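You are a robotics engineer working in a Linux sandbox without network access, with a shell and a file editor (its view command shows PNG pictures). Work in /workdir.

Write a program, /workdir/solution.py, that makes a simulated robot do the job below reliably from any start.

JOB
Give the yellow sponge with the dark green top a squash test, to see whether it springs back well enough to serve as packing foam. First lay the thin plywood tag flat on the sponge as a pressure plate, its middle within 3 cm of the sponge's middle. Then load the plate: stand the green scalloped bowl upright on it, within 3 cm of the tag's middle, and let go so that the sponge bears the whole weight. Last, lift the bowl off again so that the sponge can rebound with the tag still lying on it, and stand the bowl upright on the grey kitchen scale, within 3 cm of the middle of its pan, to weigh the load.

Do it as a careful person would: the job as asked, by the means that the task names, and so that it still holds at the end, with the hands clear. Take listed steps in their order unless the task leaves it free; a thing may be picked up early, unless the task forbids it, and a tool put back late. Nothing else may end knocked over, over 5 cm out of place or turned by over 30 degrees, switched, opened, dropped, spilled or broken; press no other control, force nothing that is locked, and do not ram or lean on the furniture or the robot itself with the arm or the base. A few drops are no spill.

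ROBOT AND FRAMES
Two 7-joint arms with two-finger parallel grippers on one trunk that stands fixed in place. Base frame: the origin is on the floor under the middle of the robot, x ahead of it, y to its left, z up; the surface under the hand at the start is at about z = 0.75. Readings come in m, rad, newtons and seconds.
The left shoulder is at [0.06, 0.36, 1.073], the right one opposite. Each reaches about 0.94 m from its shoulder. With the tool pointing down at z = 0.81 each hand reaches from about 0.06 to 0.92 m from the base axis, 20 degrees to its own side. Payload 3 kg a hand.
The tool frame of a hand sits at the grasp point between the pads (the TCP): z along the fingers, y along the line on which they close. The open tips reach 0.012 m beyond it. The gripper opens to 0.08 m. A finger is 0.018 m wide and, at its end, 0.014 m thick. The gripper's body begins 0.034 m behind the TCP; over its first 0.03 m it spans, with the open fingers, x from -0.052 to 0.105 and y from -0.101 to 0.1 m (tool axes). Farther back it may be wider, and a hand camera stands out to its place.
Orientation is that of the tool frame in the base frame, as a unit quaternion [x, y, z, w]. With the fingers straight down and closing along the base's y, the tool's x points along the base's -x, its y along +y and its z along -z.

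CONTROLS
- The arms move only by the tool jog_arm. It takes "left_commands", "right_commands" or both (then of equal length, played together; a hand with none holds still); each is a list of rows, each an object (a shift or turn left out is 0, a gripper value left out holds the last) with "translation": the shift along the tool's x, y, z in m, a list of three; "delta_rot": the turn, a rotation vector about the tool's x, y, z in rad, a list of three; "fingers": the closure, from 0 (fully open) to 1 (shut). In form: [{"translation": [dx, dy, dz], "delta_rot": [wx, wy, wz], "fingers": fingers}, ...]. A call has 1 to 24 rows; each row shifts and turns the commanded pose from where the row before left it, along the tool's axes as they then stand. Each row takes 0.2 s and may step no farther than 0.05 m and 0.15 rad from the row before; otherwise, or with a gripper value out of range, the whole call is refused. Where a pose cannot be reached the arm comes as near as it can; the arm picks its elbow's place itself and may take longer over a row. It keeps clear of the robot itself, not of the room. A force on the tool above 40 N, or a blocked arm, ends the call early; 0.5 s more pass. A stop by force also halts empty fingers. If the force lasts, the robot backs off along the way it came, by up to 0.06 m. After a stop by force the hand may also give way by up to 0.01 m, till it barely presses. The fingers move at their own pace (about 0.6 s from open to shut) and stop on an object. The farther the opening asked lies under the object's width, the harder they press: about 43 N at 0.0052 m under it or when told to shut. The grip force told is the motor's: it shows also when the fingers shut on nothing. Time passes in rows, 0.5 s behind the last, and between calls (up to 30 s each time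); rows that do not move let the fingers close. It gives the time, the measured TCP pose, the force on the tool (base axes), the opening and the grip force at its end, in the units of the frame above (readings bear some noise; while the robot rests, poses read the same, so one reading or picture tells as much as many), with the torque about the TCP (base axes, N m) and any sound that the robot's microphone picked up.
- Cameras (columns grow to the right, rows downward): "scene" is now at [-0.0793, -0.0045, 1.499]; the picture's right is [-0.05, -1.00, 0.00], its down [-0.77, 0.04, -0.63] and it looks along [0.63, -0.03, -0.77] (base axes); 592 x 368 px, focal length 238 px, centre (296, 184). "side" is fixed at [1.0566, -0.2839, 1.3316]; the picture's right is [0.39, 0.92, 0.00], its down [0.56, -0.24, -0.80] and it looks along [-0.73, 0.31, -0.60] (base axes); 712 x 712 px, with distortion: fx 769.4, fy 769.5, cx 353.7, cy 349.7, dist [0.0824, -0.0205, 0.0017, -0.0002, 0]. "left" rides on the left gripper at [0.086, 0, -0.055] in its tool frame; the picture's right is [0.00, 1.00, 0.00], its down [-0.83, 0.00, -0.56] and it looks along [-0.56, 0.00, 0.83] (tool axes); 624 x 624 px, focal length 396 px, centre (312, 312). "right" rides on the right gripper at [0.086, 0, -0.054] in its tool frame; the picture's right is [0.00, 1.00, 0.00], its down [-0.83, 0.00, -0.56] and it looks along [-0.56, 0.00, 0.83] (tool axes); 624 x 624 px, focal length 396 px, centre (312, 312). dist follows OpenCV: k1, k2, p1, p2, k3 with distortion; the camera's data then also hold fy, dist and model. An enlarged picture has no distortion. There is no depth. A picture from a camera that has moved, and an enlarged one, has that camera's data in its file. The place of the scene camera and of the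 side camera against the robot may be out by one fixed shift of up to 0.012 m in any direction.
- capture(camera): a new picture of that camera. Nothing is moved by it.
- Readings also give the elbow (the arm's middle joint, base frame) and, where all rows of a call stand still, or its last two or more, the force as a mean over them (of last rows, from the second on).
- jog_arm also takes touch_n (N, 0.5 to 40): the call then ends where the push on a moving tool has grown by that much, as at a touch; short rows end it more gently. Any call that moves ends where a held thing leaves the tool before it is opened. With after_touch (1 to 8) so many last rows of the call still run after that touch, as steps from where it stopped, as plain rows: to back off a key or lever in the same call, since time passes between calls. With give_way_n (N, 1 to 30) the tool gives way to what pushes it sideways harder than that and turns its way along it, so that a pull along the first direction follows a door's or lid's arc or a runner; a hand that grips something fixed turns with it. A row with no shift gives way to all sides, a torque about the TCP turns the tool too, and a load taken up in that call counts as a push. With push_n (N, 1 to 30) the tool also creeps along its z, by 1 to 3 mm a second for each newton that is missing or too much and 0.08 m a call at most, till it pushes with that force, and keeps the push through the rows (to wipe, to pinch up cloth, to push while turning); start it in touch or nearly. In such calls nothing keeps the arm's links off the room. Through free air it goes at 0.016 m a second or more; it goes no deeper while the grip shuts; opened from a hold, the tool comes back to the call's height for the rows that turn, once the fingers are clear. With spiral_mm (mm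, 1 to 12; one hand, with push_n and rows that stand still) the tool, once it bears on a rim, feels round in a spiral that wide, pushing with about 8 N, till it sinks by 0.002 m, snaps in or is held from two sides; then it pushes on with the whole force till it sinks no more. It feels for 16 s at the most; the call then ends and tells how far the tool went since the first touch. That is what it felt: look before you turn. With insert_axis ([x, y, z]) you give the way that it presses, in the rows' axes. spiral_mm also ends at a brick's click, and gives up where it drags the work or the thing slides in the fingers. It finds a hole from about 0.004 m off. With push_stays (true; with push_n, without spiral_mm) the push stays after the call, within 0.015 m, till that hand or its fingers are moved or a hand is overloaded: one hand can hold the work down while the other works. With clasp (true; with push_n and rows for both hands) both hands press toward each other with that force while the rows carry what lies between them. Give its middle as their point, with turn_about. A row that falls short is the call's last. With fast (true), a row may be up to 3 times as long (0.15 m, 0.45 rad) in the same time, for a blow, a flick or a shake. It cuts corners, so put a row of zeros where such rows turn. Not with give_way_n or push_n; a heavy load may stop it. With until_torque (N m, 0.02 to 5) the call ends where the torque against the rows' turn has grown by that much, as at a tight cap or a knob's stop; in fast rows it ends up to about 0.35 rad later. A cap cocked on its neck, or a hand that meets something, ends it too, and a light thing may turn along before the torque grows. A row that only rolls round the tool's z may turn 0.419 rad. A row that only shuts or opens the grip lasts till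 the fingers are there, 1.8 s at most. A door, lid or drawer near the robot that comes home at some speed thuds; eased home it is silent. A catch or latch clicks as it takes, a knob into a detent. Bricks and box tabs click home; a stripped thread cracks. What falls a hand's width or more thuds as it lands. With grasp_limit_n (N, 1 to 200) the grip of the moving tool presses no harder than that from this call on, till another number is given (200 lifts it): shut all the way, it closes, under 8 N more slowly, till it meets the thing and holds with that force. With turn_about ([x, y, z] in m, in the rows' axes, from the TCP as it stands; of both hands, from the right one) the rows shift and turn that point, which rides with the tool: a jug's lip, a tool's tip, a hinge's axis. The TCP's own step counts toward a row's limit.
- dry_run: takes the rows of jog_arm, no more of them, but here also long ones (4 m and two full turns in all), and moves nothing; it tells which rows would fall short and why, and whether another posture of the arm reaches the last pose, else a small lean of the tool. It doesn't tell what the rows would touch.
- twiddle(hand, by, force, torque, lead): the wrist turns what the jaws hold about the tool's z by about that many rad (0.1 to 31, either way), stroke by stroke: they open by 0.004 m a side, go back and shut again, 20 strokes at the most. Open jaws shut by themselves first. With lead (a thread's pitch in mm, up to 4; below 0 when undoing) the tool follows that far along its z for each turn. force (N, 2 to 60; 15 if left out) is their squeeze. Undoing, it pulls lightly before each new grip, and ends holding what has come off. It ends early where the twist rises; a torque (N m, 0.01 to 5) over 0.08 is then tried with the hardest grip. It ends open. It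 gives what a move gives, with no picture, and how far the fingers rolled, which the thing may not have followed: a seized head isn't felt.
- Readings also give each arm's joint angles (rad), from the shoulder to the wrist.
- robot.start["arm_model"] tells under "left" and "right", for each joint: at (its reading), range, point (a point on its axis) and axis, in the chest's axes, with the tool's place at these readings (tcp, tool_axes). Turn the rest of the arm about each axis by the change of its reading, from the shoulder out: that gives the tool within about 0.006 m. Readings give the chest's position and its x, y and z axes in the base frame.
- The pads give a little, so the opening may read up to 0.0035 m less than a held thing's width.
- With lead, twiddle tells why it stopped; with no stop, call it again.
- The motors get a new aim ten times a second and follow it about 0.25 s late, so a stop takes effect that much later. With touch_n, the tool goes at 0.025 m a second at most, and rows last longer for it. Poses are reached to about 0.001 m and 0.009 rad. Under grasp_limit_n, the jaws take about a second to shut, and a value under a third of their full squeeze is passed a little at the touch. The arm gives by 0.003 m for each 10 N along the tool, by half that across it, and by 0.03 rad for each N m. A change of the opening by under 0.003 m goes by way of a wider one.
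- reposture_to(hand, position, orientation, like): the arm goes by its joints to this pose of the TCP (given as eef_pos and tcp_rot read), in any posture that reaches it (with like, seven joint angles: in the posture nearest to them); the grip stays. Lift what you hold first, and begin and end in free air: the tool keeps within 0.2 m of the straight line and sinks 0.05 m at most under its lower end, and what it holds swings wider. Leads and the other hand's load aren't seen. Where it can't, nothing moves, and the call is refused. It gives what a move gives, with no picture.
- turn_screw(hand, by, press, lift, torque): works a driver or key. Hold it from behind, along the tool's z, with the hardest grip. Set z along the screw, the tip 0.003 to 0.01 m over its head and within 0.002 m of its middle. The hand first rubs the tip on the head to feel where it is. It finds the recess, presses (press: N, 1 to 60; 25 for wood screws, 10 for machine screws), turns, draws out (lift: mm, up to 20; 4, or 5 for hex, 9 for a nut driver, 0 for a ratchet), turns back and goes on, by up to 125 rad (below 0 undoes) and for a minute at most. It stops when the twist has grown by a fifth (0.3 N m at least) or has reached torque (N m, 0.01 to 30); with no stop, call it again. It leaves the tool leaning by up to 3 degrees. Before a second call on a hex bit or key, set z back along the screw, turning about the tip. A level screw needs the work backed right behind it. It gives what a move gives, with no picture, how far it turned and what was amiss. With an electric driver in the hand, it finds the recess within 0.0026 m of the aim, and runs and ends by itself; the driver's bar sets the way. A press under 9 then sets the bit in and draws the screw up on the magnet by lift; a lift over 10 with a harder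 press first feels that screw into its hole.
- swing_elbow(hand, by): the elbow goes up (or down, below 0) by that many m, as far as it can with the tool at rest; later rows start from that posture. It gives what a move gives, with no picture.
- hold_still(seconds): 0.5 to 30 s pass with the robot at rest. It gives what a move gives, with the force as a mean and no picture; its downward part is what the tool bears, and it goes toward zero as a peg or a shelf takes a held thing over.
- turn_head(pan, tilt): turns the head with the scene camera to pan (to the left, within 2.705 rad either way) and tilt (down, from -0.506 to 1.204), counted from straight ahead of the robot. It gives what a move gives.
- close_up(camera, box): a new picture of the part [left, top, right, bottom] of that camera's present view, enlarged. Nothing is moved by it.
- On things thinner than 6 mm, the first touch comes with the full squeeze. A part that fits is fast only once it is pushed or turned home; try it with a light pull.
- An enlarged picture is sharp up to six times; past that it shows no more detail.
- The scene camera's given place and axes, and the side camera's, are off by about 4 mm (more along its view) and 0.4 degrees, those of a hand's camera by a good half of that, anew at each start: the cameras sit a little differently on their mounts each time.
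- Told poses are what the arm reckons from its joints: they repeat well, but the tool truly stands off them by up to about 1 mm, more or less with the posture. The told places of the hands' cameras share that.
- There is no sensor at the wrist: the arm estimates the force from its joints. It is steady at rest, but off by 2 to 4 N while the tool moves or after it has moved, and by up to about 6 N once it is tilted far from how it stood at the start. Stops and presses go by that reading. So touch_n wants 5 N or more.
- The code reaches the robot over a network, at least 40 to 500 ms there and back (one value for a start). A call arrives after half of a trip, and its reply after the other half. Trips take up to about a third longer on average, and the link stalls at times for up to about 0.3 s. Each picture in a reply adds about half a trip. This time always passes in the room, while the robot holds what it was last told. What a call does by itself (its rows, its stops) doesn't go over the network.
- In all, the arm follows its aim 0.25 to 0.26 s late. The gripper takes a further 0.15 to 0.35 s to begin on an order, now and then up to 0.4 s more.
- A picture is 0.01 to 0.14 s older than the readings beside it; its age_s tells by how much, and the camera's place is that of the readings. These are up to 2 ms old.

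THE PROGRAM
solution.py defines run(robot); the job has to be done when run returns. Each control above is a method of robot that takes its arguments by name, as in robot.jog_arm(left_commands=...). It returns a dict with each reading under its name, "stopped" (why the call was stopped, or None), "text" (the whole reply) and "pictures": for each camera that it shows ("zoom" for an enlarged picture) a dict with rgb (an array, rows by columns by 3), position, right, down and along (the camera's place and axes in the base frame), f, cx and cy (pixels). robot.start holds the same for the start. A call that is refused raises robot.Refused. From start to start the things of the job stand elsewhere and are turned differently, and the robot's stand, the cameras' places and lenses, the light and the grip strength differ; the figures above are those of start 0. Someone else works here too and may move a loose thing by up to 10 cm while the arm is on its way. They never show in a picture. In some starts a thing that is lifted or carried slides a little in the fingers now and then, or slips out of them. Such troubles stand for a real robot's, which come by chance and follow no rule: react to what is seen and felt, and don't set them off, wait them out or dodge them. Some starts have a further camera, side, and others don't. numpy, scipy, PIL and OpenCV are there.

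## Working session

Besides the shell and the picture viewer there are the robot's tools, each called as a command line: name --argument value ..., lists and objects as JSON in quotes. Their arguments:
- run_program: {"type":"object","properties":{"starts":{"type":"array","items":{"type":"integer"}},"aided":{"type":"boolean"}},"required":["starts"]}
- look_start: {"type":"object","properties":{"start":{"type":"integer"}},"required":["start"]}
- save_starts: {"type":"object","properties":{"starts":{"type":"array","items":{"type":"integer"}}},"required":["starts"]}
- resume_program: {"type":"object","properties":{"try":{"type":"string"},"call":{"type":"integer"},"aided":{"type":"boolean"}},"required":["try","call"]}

Start 0 reads:
time_s: 0.0
left_eef_pos: [0.5894, 0.1864, 0.9821]
left_tcp_rot: [0.0, 1.0, 0.0, 0.0]
left_wrist_force: [0.0, 0.0, 0.0]
left_ft_torque: [0.0, 0.0, 0.0]
left_finger_gap: 0.0799
left_gripper_force: 0.1
left_joint angles: [0.206, 0.133, 0.113, 2.143, -0.021, 0.866, 0.33]
left_elbow: [0.1791, 0.3259, 1.3748]
right_eef_pos: [0.5036, -0.2753, 1.0458]
right_tcp_rot: [0.0, 1.0, 0.0, 0.0]
right_wrist_force: [0.0, 0.0, 0.0]
right_ft_torque: [0.0, 0.0, 0.0]
right_finger_gap: 0.0799
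right_gripper_force: 0.0
right_joint angles: [0.091, -0.26, 0.094, 2.423, 0.028, 0.976, 0.166]
right_elbow: [0.0581, -0.3519, 1.399]
chest position: [-0.0, -0.0001, 1.0729]
chest axes: [[1.0, 0.0004, 0.0], [-0.0004, 1.0, 0.0], [0.0, 0.0, 1.0]]
head pan, tilt: [-0.052, 0.883]
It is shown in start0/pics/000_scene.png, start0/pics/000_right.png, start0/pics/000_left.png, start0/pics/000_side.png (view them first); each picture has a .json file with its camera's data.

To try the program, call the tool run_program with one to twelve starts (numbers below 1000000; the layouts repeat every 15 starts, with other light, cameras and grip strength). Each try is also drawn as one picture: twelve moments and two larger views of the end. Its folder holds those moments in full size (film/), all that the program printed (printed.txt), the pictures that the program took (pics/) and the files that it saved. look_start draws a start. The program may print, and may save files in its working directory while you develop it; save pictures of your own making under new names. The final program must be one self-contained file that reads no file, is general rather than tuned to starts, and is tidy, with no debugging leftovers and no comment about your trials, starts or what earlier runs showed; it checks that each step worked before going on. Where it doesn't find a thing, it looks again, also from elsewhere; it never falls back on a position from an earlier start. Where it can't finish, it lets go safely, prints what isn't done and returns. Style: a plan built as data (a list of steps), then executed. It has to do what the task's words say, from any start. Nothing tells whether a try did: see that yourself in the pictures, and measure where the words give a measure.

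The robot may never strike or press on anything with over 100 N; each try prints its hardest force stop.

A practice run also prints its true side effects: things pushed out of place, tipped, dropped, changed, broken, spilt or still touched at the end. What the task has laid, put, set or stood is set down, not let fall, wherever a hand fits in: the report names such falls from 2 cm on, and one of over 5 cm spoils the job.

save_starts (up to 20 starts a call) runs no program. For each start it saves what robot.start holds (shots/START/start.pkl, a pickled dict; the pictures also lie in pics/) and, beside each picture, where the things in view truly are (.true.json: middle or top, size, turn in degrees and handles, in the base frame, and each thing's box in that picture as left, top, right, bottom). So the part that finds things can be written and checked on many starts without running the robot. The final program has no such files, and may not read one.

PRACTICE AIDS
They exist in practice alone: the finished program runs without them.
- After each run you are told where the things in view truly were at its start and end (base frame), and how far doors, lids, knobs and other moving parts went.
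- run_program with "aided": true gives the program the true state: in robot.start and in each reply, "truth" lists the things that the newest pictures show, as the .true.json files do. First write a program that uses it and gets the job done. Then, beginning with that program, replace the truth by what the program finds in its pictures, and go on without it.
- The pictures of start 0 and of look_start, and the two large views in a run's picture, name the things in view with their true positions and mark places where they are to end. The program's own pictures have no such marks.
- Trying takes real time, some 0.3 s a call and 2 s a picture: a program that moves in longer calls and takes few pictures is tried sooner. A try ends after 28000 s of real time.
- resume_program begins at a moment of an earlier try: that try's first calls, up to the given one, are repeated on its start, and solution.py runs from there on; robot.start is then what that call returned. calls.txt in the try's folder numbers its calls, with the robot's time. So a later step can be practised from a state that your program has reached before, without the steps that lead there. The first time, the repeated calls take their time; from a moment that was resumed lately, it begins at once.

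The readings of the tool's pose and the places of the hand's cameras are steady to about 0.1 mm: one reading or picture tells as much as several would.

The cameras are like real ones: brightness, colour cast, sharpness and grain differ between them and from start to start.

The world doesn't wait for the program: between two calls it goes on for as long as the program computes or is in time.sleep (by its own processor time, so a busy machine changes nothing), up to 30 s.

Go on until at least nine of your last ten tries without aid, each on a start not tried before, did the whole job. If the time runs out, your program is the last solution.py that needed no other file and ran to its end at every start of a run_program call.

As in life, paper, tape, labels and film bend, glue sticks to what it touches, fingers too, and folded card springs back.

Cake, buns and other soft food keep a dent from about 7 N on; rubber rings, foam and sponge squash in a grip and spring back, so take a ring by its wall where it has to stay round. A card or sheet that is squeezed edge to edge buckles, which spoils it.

```bash
cd /workdir; ls -laR . | head -50; cat start0/pics/*.json; nproc; python3 -V; python3 -c "import cv2,scipy,numpy;print(cv2.__version__,scipy.__version__,numpy.__version__)"; pip list 2>/dev/null
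```

```text
.:
total 16
drwxr-xr-x  4 agent agent 4096 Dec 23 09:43 .
drwxr-xr-x 22 root  root  4096 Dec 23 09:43 ..
drwxr-xr-x  2 agent agent 4096 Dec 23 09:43 pics
drwxr-xr-x  3 agent agent 4096 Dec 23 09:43 start0

./pics:
total 8
drwxr-xr-x 2 agent agent 4096 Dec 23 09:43 .
drwxr-xr-x 4 agent agent 4096 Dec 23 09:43 ..

./start0:
total 12
drwxr-xr-x 3 agent agent 4096 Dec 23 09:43 .
drwxr-xr-x 4 agent agent 4096 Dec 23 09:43 ..
drwxr-xr-x 2 agent agent 4096 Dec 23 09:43 pics

./start0/pics:
total 2192
drwxr-xr-x 2 agent agent   4096 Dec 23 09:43 .
drwxr-xr-x 3 agent agent   4096 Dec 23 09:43 ..
-rw-r--r-- 1 agent agent    193 Jan  1  1970 000_left.json
-rw-r--r-- 1 agent agent 540626 Jan  1  1970 000_left.png
-rw-r--r-- 1 agent agent    198 Jan  1  1970 000_right.json
-rw-r--r-- 1 agent agent 599526 Jan  1  1970 000_right.png
-rw-r--r-- 1 agent agent    199 Jan  1  1970 000_scene.json
-rw-r--r-- 1 agent agent 372479 Jan  1  1970 000_scene.png
-rw-r--r-- 1 agent agent    275 Jan  1  1970 000_side.json
-rw-r--r-- 1 agent agent 702612 Jan  1  1970 000_side.png
{"position": [0.5038, 0.1871, 1.037], "right": [-0.0004, 1.0, -0.0002], "down": [0.828, 0.0005, 0.5608], "along": [0.5608, 0.0001, -0.828], "f": 395.7, "cx": 312.0, "cy": 312.0, "age_s": 0.025}{"position": [0.4187, -0.2752, 1.1004], "right": [-0.0016, 1.0, -0.0012], "down": [0.8269, 0.0019, 0.5623], "along": [0.5623, -0.0001, -0.8269], "f": 395.7, "cx": 312.0, "cy": 312.0, "age_s": 0.026}{"position": [-0.0793, -0.0045, 1.499], "right": [-0.0521, -0.9986, 0.0], "down": [-0.7722, 0.0403, -0.6341], "along": [0.6332, -0.033, -0.7733], "f": 237.6, "cx": 296.0, "cy": 184.0, "age_s": 0.054}{"position": [1.0566, -0.2839, 1.3316], "right": [0.3917, 0.9201, 0.0], "down": [0.5564, -0.2369, -0.7964], "along": [-0.7328, 0.312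, -0.6048], "f": 769.4, "cx": 353.7, "cy": 349.7, "fy": 769.5, "dist": [0.0824, -0.0205, 0.0017, -0.0002, 0], "model": "radial", "age_s": 0.04}2
Python 3.13.15
4.12.0 1.16.1 2.3.5
```

View /workdir/start0/pics/000_scene.png

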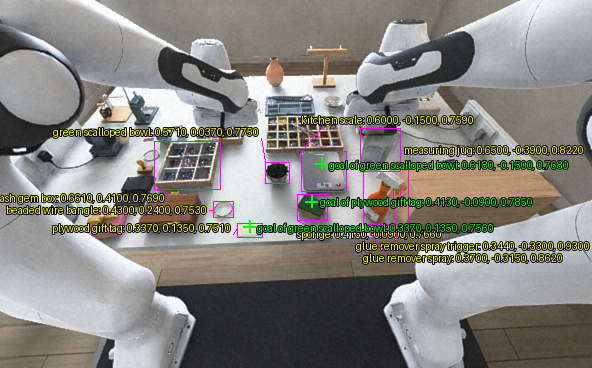

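View /workdir/start0/pics/000_right.png

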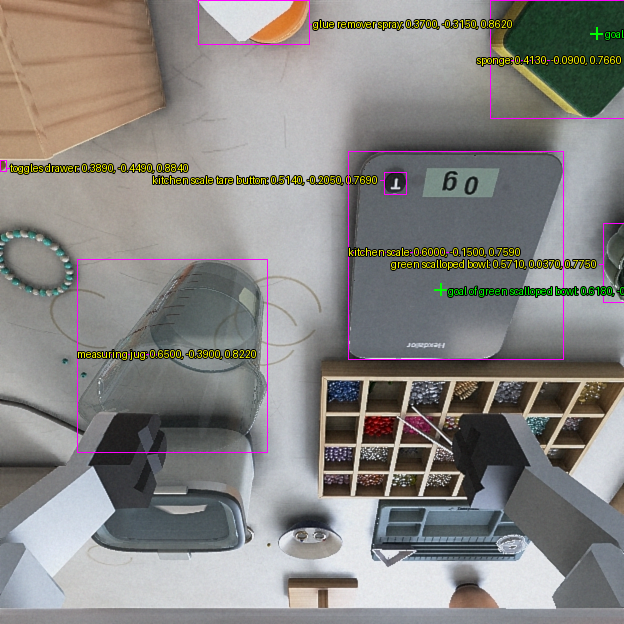

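View /workdir/start0/pics/000_left.png

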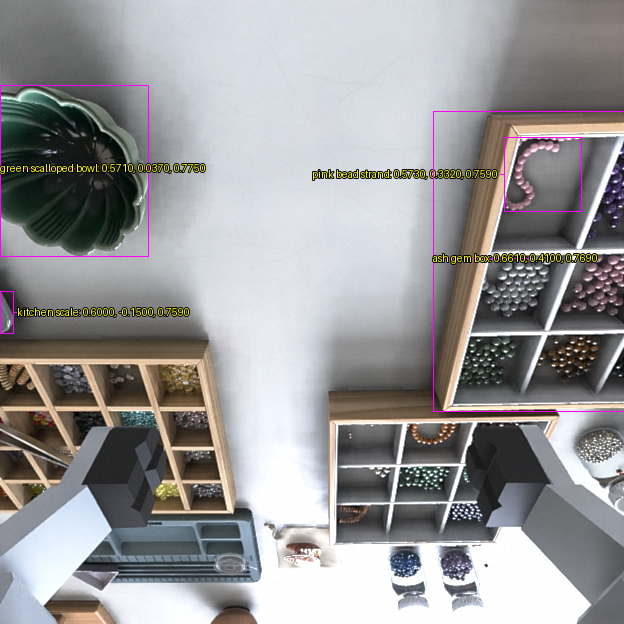

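View /workdir/start0/pics/000_side.png

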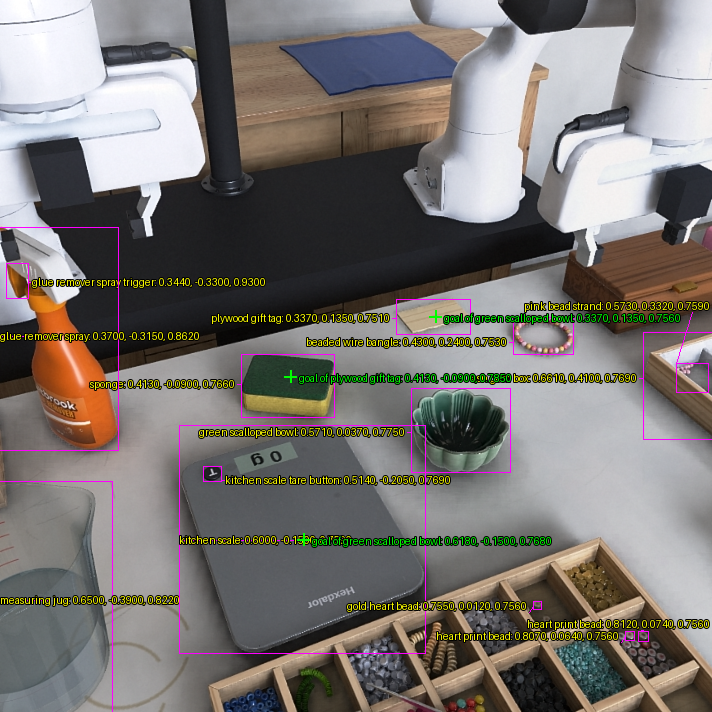

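save_starts --starts '[0,1,2,3,4,5,6,7,8,9,10,11,12,13,14,15,16,17,18,19]'

```text
shots/0: start.pkl, pics/000_scene.true.json, pics/000_right.true.json, pics/000_left.true.json, pics/000_side.true.json
shots/1: start.pkl, pics/000_scene.true.json, pics/000_right.true.json, pics/000_left.true.json, pics/000_side.true.json
shots/2: start.pkl, pics/000_scene.true.json, pics/000_right.true.json, pics/000_left.true.json, pics/000_side.true.json
shots/3: start.pkl, pics/000_scene.true.json, pics/000_right.true.json, pics/000_left.true.json, pics/000_side.true.json
shots/4: start.pkl, pics/000_scene.true.json, pics/000_right.true.json, pics/000_left.true.json, pics/000_side.true.json
shots/5: start.pkl, pics/000_scene.true.json, pics/000_right.true.json, pics/000_left.true.json, pics/000_side.true.json
shots/6: start.pkl, pics/000_scene.true.json, pics/000_right.true.json, pics/000_left.true.json, pics/000_side.true.json
shots/7: start.pkl, pics/000_scene.true.json, pics/000_right.true.json, pics/000_left.true.json, pics/000_side.true.json
shots/8: start.pkl, pics/000_scene.true.json, pics/000_right.true.json, pics/000_left.true.json, pics/000_side.true.json
shots/9: start.pkl, pics/000_scene.true.json, pics/000_right.true.json, pics/000_left.true.json, pics/000_side.true.json
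shots/10: start.pkl, pics/000_scene.true.json, pics/000_right.true.json, pics/000_left.true.json, pics/000_side.true.json
shots/11: start.pkl, pics/000_scene.true.json, pics/000_right.true.json, pics/000_left.true.json, pics/000_side.true.json
shots/12: start.pkl, pics/000_scene.true.json, pics/000_right.true.json, pics/000_left.true.json, pics/000_side.true.json
shots/13: start.pkl, pics/000_scene.true.json, pics/000_right.true.json, pics/000_left.true.json, pics/000_side.true.json
shots/14: start.pkl, pics/000_scene.true.json, pics/000_right.true.json, pics/000_left.true.json, pics/000_side.true.json
shots/15: start.pkl, pics/000_scene.true.json, pics/000_right.true.json, pics/000_left.true.json, pics/000_side.true.json
shots/16: start.pkl, pics/000_scene.true.json, pics/000_right.true.json, pics/000_left.true.json, pics/000_side.true.json
shots/17: start.pkl, pics/000_scene.true.json, pics/000_right.true.json, pics/000_left.true.json, pics/000_side.true.json
shots/18: start.pkl, pics/000_scene.true.json, pics/000_right.true.json, pics/000_left.true.json, pics/000_side.true.json
shots/19: start.pkl, pics/000_scene.true.json, pics/000_right.true.json, pics/000_left.true.json, pics/000_side.true.json
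```

```bash
cd /workdir; ls -R shots/0; cat shots/0/pics/000_scene.true.json; echo; python3 -c "
import pickle
s=pickle.load(open('shots/0/start.pkl','rb'))
for k,v in s.items():
    if k=='pictures':
        for c,p in v.items(): print(c,{a:(b if a!='rgb' else b.shape) for a,b in p.items()})
    else: print(k,repr(v))
"
```

```text
shots/0:
pics
start.pkl

shots/0/pics:
000_left.json
000_left.png
000_left.true.json
000_right.json
000_right.png
000_right.true.json
000_scene.json
000_scene.png
000_scene.true.json
000_side.json
000_side.png
000_side.true.json
{"time_s": 0.0, "things": [{"name": "plywood gift tag", "centre": [0.337, 0.135, 0.751], "size": [0.085, 0.048, 0.003], "yaw": 90.0, "tilt": 0, "foot_top_z": [0.75, 0.753], "box": [237, 223, 262, 237]}, {"name": "sponge", "centre": [0.413, -0.09, 0.766], "corners": [[0.364, -0.113, 0.753], [0.416, -0.144, 0.767], [0.462, -0.067, 0.779], [0.41, -0.036, 0.753]], "top_z": 0.782, "box": [297, 194, 327, 220]}, {"name": "green scalloped bowl", "centre": [0.571, 0.037, 0.775], "size": [0.096, 0.096, 0.05], "yaw": 13.0, "tilt": 0, "foot_top_z": [0.75, 0.8], "box": [265, 162, 289, 183]}, {"name": "kitchen scale pan", "top": [0.618, -0.15, 0.768], "size": [0.146, 0.14], "yaw": -90.0}, {"name": "glue remover spray trigger", "centre": [0.344, -0.33, 0.93], "handles": [[0.338, -0.334, 0.925]], "moves": "turns", "axis": [0.5, -0.87, 0.0], "pivot": [0.347, -0.328, 0.953], "now": -0.0, "shut_open": [0.0, 20.0], "box": [393, 189, 400, 199]}, {"name": "glue remover spray", "centre": [0.37, -0.315, 0.862], "size": [0.099, 0.052, 0.225], "yaw": 30.0, "tilt": 0, "foot_top_z": [0.75, 0.975], "box": [363, 169, 408, 224]}, {"name": "toggles drawer", "centre": [0.389, -0.449, 0.884], "handles": [[0.472, -0.449, 0.884]], "moves": "slides", "axis":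 [1.0, 0.0, 0.0], "now": 0.0, "shut_open": [0.0, 0.11]}, {"name": "pink bead strand", "centre": [0.573, 0.332, 0.759], "corners": [[0.554, 0.326, 0.759], [0.59, 0.32, 0.759], [0.601, 0.335, 0.759], [0.553, 0.359, 0.759]], "top_z": 0.759}, {"name": "beaded wire bangle", "centre": [0.43, 0.24, 0.753], "size": [0.076, 0.076, 0.01], "yaw": 90.0, "tilt": 0, "foot_top_z": [0.749, 0.758], "box": [213, 201, 233, 217]}, {"name": "kitchen scale tare button", "centre": [0.514, -0.205, 0.769], "handles": [[0.514, -0.205, 0.771]], "moves": "slides", "axis": [0.0, 0.0, -1.0], "now": -0.0, "shut_open": [0.0, 0.002]}, {"name": "measuring jug", "centre": [0.65, -0.39, 0.822], "size": [0.173, 0.12, 0.145], "yaw": -70.0, "tilt": 0, "foot_top_z": [0.75, 0.895], "handles": [[0.678, -0.465, 0.83]], "box": [360, 128, 400, 171]}, {"name": "ash gem box", "centre": [0.661, 0.41, 0.769], "size": [0.214, 0.24, 0.038], "yaw": 91.0, "tilt": 0, "foot_top_z": [0.75, 0.788], "box": [154, 141, 220, 189]}, {"name": "kitchen scale", "centre": [0.6, -0.15, 0.759], "size": [0.17, 0.22, 0.018], "yaw": -90.0, "tilt": 0, "foot_top_z": [0.75, 0.768], "box": [301, 151, 346, 191]}, {"name": "gold heart bead", "centre": [0.755, 0.012, 0.756], "size": [0.006, 0.006, 0.003], "yaw": -100.0, "tilt": 0, "foot_top_z": [0.754, 0.757]}, {"name": "heart print bead", "centre": [0.812, 0.074, 0.756], "size": [0.007, 0.006, 0.004], "yaw": 60.0, "tilt": 0, "foot_top_z": [0.754, 0.758]}, {"name": "heart print bead", "centre": [0.807, 0.064, 0.756], "size": [0.007, 0.006, 0.004], "yaw": 120.0, "tilt": 0, "foot_top_z": [0.754, 0.758]}]}
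stopped None
text 'time_s: 0.0\nleft_eef_pos: [0.5894, 0.1864, 0.9821]\nleft_tcp_rot: [0.0, 1.0, 0.0, 0.0]\nleft_wrist_force: [0.0, 0.0, 0.0]\nleft_ft_torque: [0.0, 0.0, 0.0]\nleft_finger_gap: 0.0799\nleft_gripper_force: 0.1\nleft_joint angles: [0.206, 0.133, 0.113, 2.143, -0.021, 0.866, 0.33]\nleft_elbow: [0.1791, 0.3259, 1.3748]\nright_eef_pos: [0.5036, -0.2753, 1.0458]\nright_tcp_rot: [0.0, 1.0, 0.0, 0.0]\nright_wrist_force: [0.0, 0.0, 0.0]\nright_ft_torque: [0.0, 0.0, 0.0]\nright_finger_gap: 0.0799\nright_gripper_force: 0.0\nright_joint angles: [0.091, -0.26, 0.094, 2.423, 0.028, 0.976, 0.166]\nright_elbow: [0.0581, -0.3519, 1.399]\nchest position: [-0.0, -0.0001, 1.0729]\nchest axes: [[1.0, 0.0004, 0.0], [-0.0004, 1.0, 0.0], [0.0, 0.0, 1.0]]\nhead pan, tilt: [-0.052, 0.883]'
time_s 0.0
left_eef_pos [0.5894, 0.1864, 0.9821]
left_tcp_rot [0.0, 1.0, 0.0, 0.0]
left_wrist_force [0.0, 0.0, 0.0]
left_ft_torque [0.0, 0.0, 0.0]
left_finger_gap 0.0799
left_gripper_force 0.1
left_joint angles [0.206, 0.133, 0.113, 2.143, -0.021, 0.866, 0.33]
left_elbow [0.1791, 0.3259, 1.3748]
right_eef_pos [0.5036, -0.2753, 1.0458]
right_tcp_rot [0.0, 1.0, 0.0, 0.0]
right_wrist_force [0.0, 0.0, 0.0]
right_ft_torque [0.0, 0.0, 0.0]
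right_finger_gap 0.0799
right_gripper_force 0.0
right_joint angles [0.091, -0.26, 0.094, 2.423, 0.028, 0.976, 0.166]
right_elbow [0.0581, -0.3519, 1.399]
chest position [-0.0, -0.0001, 1.0729]
chest axes [[1.0, 0.0004, 0.0], [-0.0004, 1.0, 0.0], [0.0, 0.0, 1.0]]
head pan, tilt [-0.052, 0.883]
scene {'position': array([-0.0793, -0.0045,  1.499 ]), 'right': array([-0.0521, -0.9986,  0.    ]), 'down': array([-0.7722,  0.0403, -0.6341]), 'along': array([ 0.6332, -0.033 , -0.7733]), 'f': 237.6, 'cx': 296.0, 'cy': 184.0, 'age_s': 0.054, 'rgb': (368, 592, 3)}
right {'position': array([ 0.4187, -0.2752,  1.1004]), 'right': array([-0.0016,  1.    , -0.0012]), 'down': array([0.8269, 0.0019, 0.5623]), 'along': array([ 5.623e-01, -1.000e-04, -8.269e-01]), 'f': 395.7, 'cx': 312.0, 'cy': 312.0, 'age_s': 0.026, 'rgb': (624, 624, 3)}
left {'position': array([0.5038, 0.1871, 1.037 ]), 'right': array([-4.e-04,  1.e+00, -2.e-04]), 'down': array([8.280e-01, 5.000e-04, 5.608e-01]), 'along': array([ 5.608e-01,  1.000e-04, -8.280e-01]), 'f': 395.7, 'cx': 312.0, 'cy': 312.0, 'age_s': 0.025, 'rgb': (624, 624, 3)}
side {'position': array([ 1.0566, -0.2839,  1.3316]), 'right': array([0.3917, 0.9201, 0.    ]), 'down': array([ 0.5564, -0.2369, -0.7964]), 'along': array([-0.7328,  0.312 , -0.6048]), 'f': 769.4, 'cx': 353.7, 'cy': 349.7, 'fy': 769.5, 'dist': array([ 0.0824, -0.0205,  0.0017, -0.0002,  0.    ]), 'model': 'radial', 'age_s': 0.04, 'rgb': (712, 712, 3)}
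arm_model {'left': {'at': [0.20525, 0.13334, 0.11414, 2.14344, -0.02025, 0.86638, 0.33074], 'range': [[-2.86234, 2.86234], [-1.72788, 1.72788], [-2.86234, 2.86234], [0.10472, 3.03687], [-2.86234, 2.86234], [-0.57596, 3.12414], [-3.64774, 2.07694]], 'point': [[0.06, 0.36, 0.0], [0.06, 0.36, 0.0], [0.1011, 0.3514, 0.3132], [0.1788, 0.3257, 0.3023], [0.5064, 0.2147, 0.1162], [0.5064, 0.2147, 0.1162], [0.5895, 0.1861, 0.0091]], 'axis': [[0.0, 0.0, -1.0], [0.2038, 0.979, 0.0], [-0.1302, 0.0271, -0.9911], [0.313, 0.9496, -0.0151], [-0.7201, 0.2477, 0.6482], [0.3255, 0.9456, 0.0003], [0.0006, -0.0005, 1.0]], 'slides': [False, False, False, False, False, False, False], 'tcp': [0.5895, 0.1862, -0.0909], 'tool_axes': [[-1.0, 0.0008, 0.0006], [0.0008, 1.0, 0.0005], [-0.0006, 0.0005, -1.0]]}, 'right': {'at': [0.09006, -0.25936, 0.09477, 2.42339, 0.0288, 0.97599, 0.16511], 'range': [[-2.86234, 2.86234], [-1.72788, 1.72788], [-2.86234, 2.86234], [0.10472, 3.03687], [-2.86234, 2.86234], [-0.57596, 3.12414], [-3.64774, 2.07694]], 'point': [[0.06, -0.36, 0.0], [0.06, -0.36, 0.0], [-0.0207, -0.3673, 0.3054], [0.0576, -0.3524, 0.3265], [0.4166, -0.29, 0.1799], [0.4166, -0.29, 0.1799], [0.5035, -0.2756, 0.073]], 'axis': [[0.0, 0.0, 1.0], [-0.09, 0.9959, 0.0], [-0.2555, -0.0231, 0.9665], [-0.1806, 0.9833, -0.0243], [0.8174, 0.1364, -0.5597], [-0.1648, 0.9863, -0.0005], [0.0009, -0.0003, -1.0]], 'slides': [False, False, False, False, False, False, False], 'tcp': [0.5036, -0.2756, -0.027], 'tool_axes': [[-1.0, -0.0004, -0.0009], [-0.0004, 1.0, -0.0003], [0.0009, -0.0003, -1.0]]}}
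```

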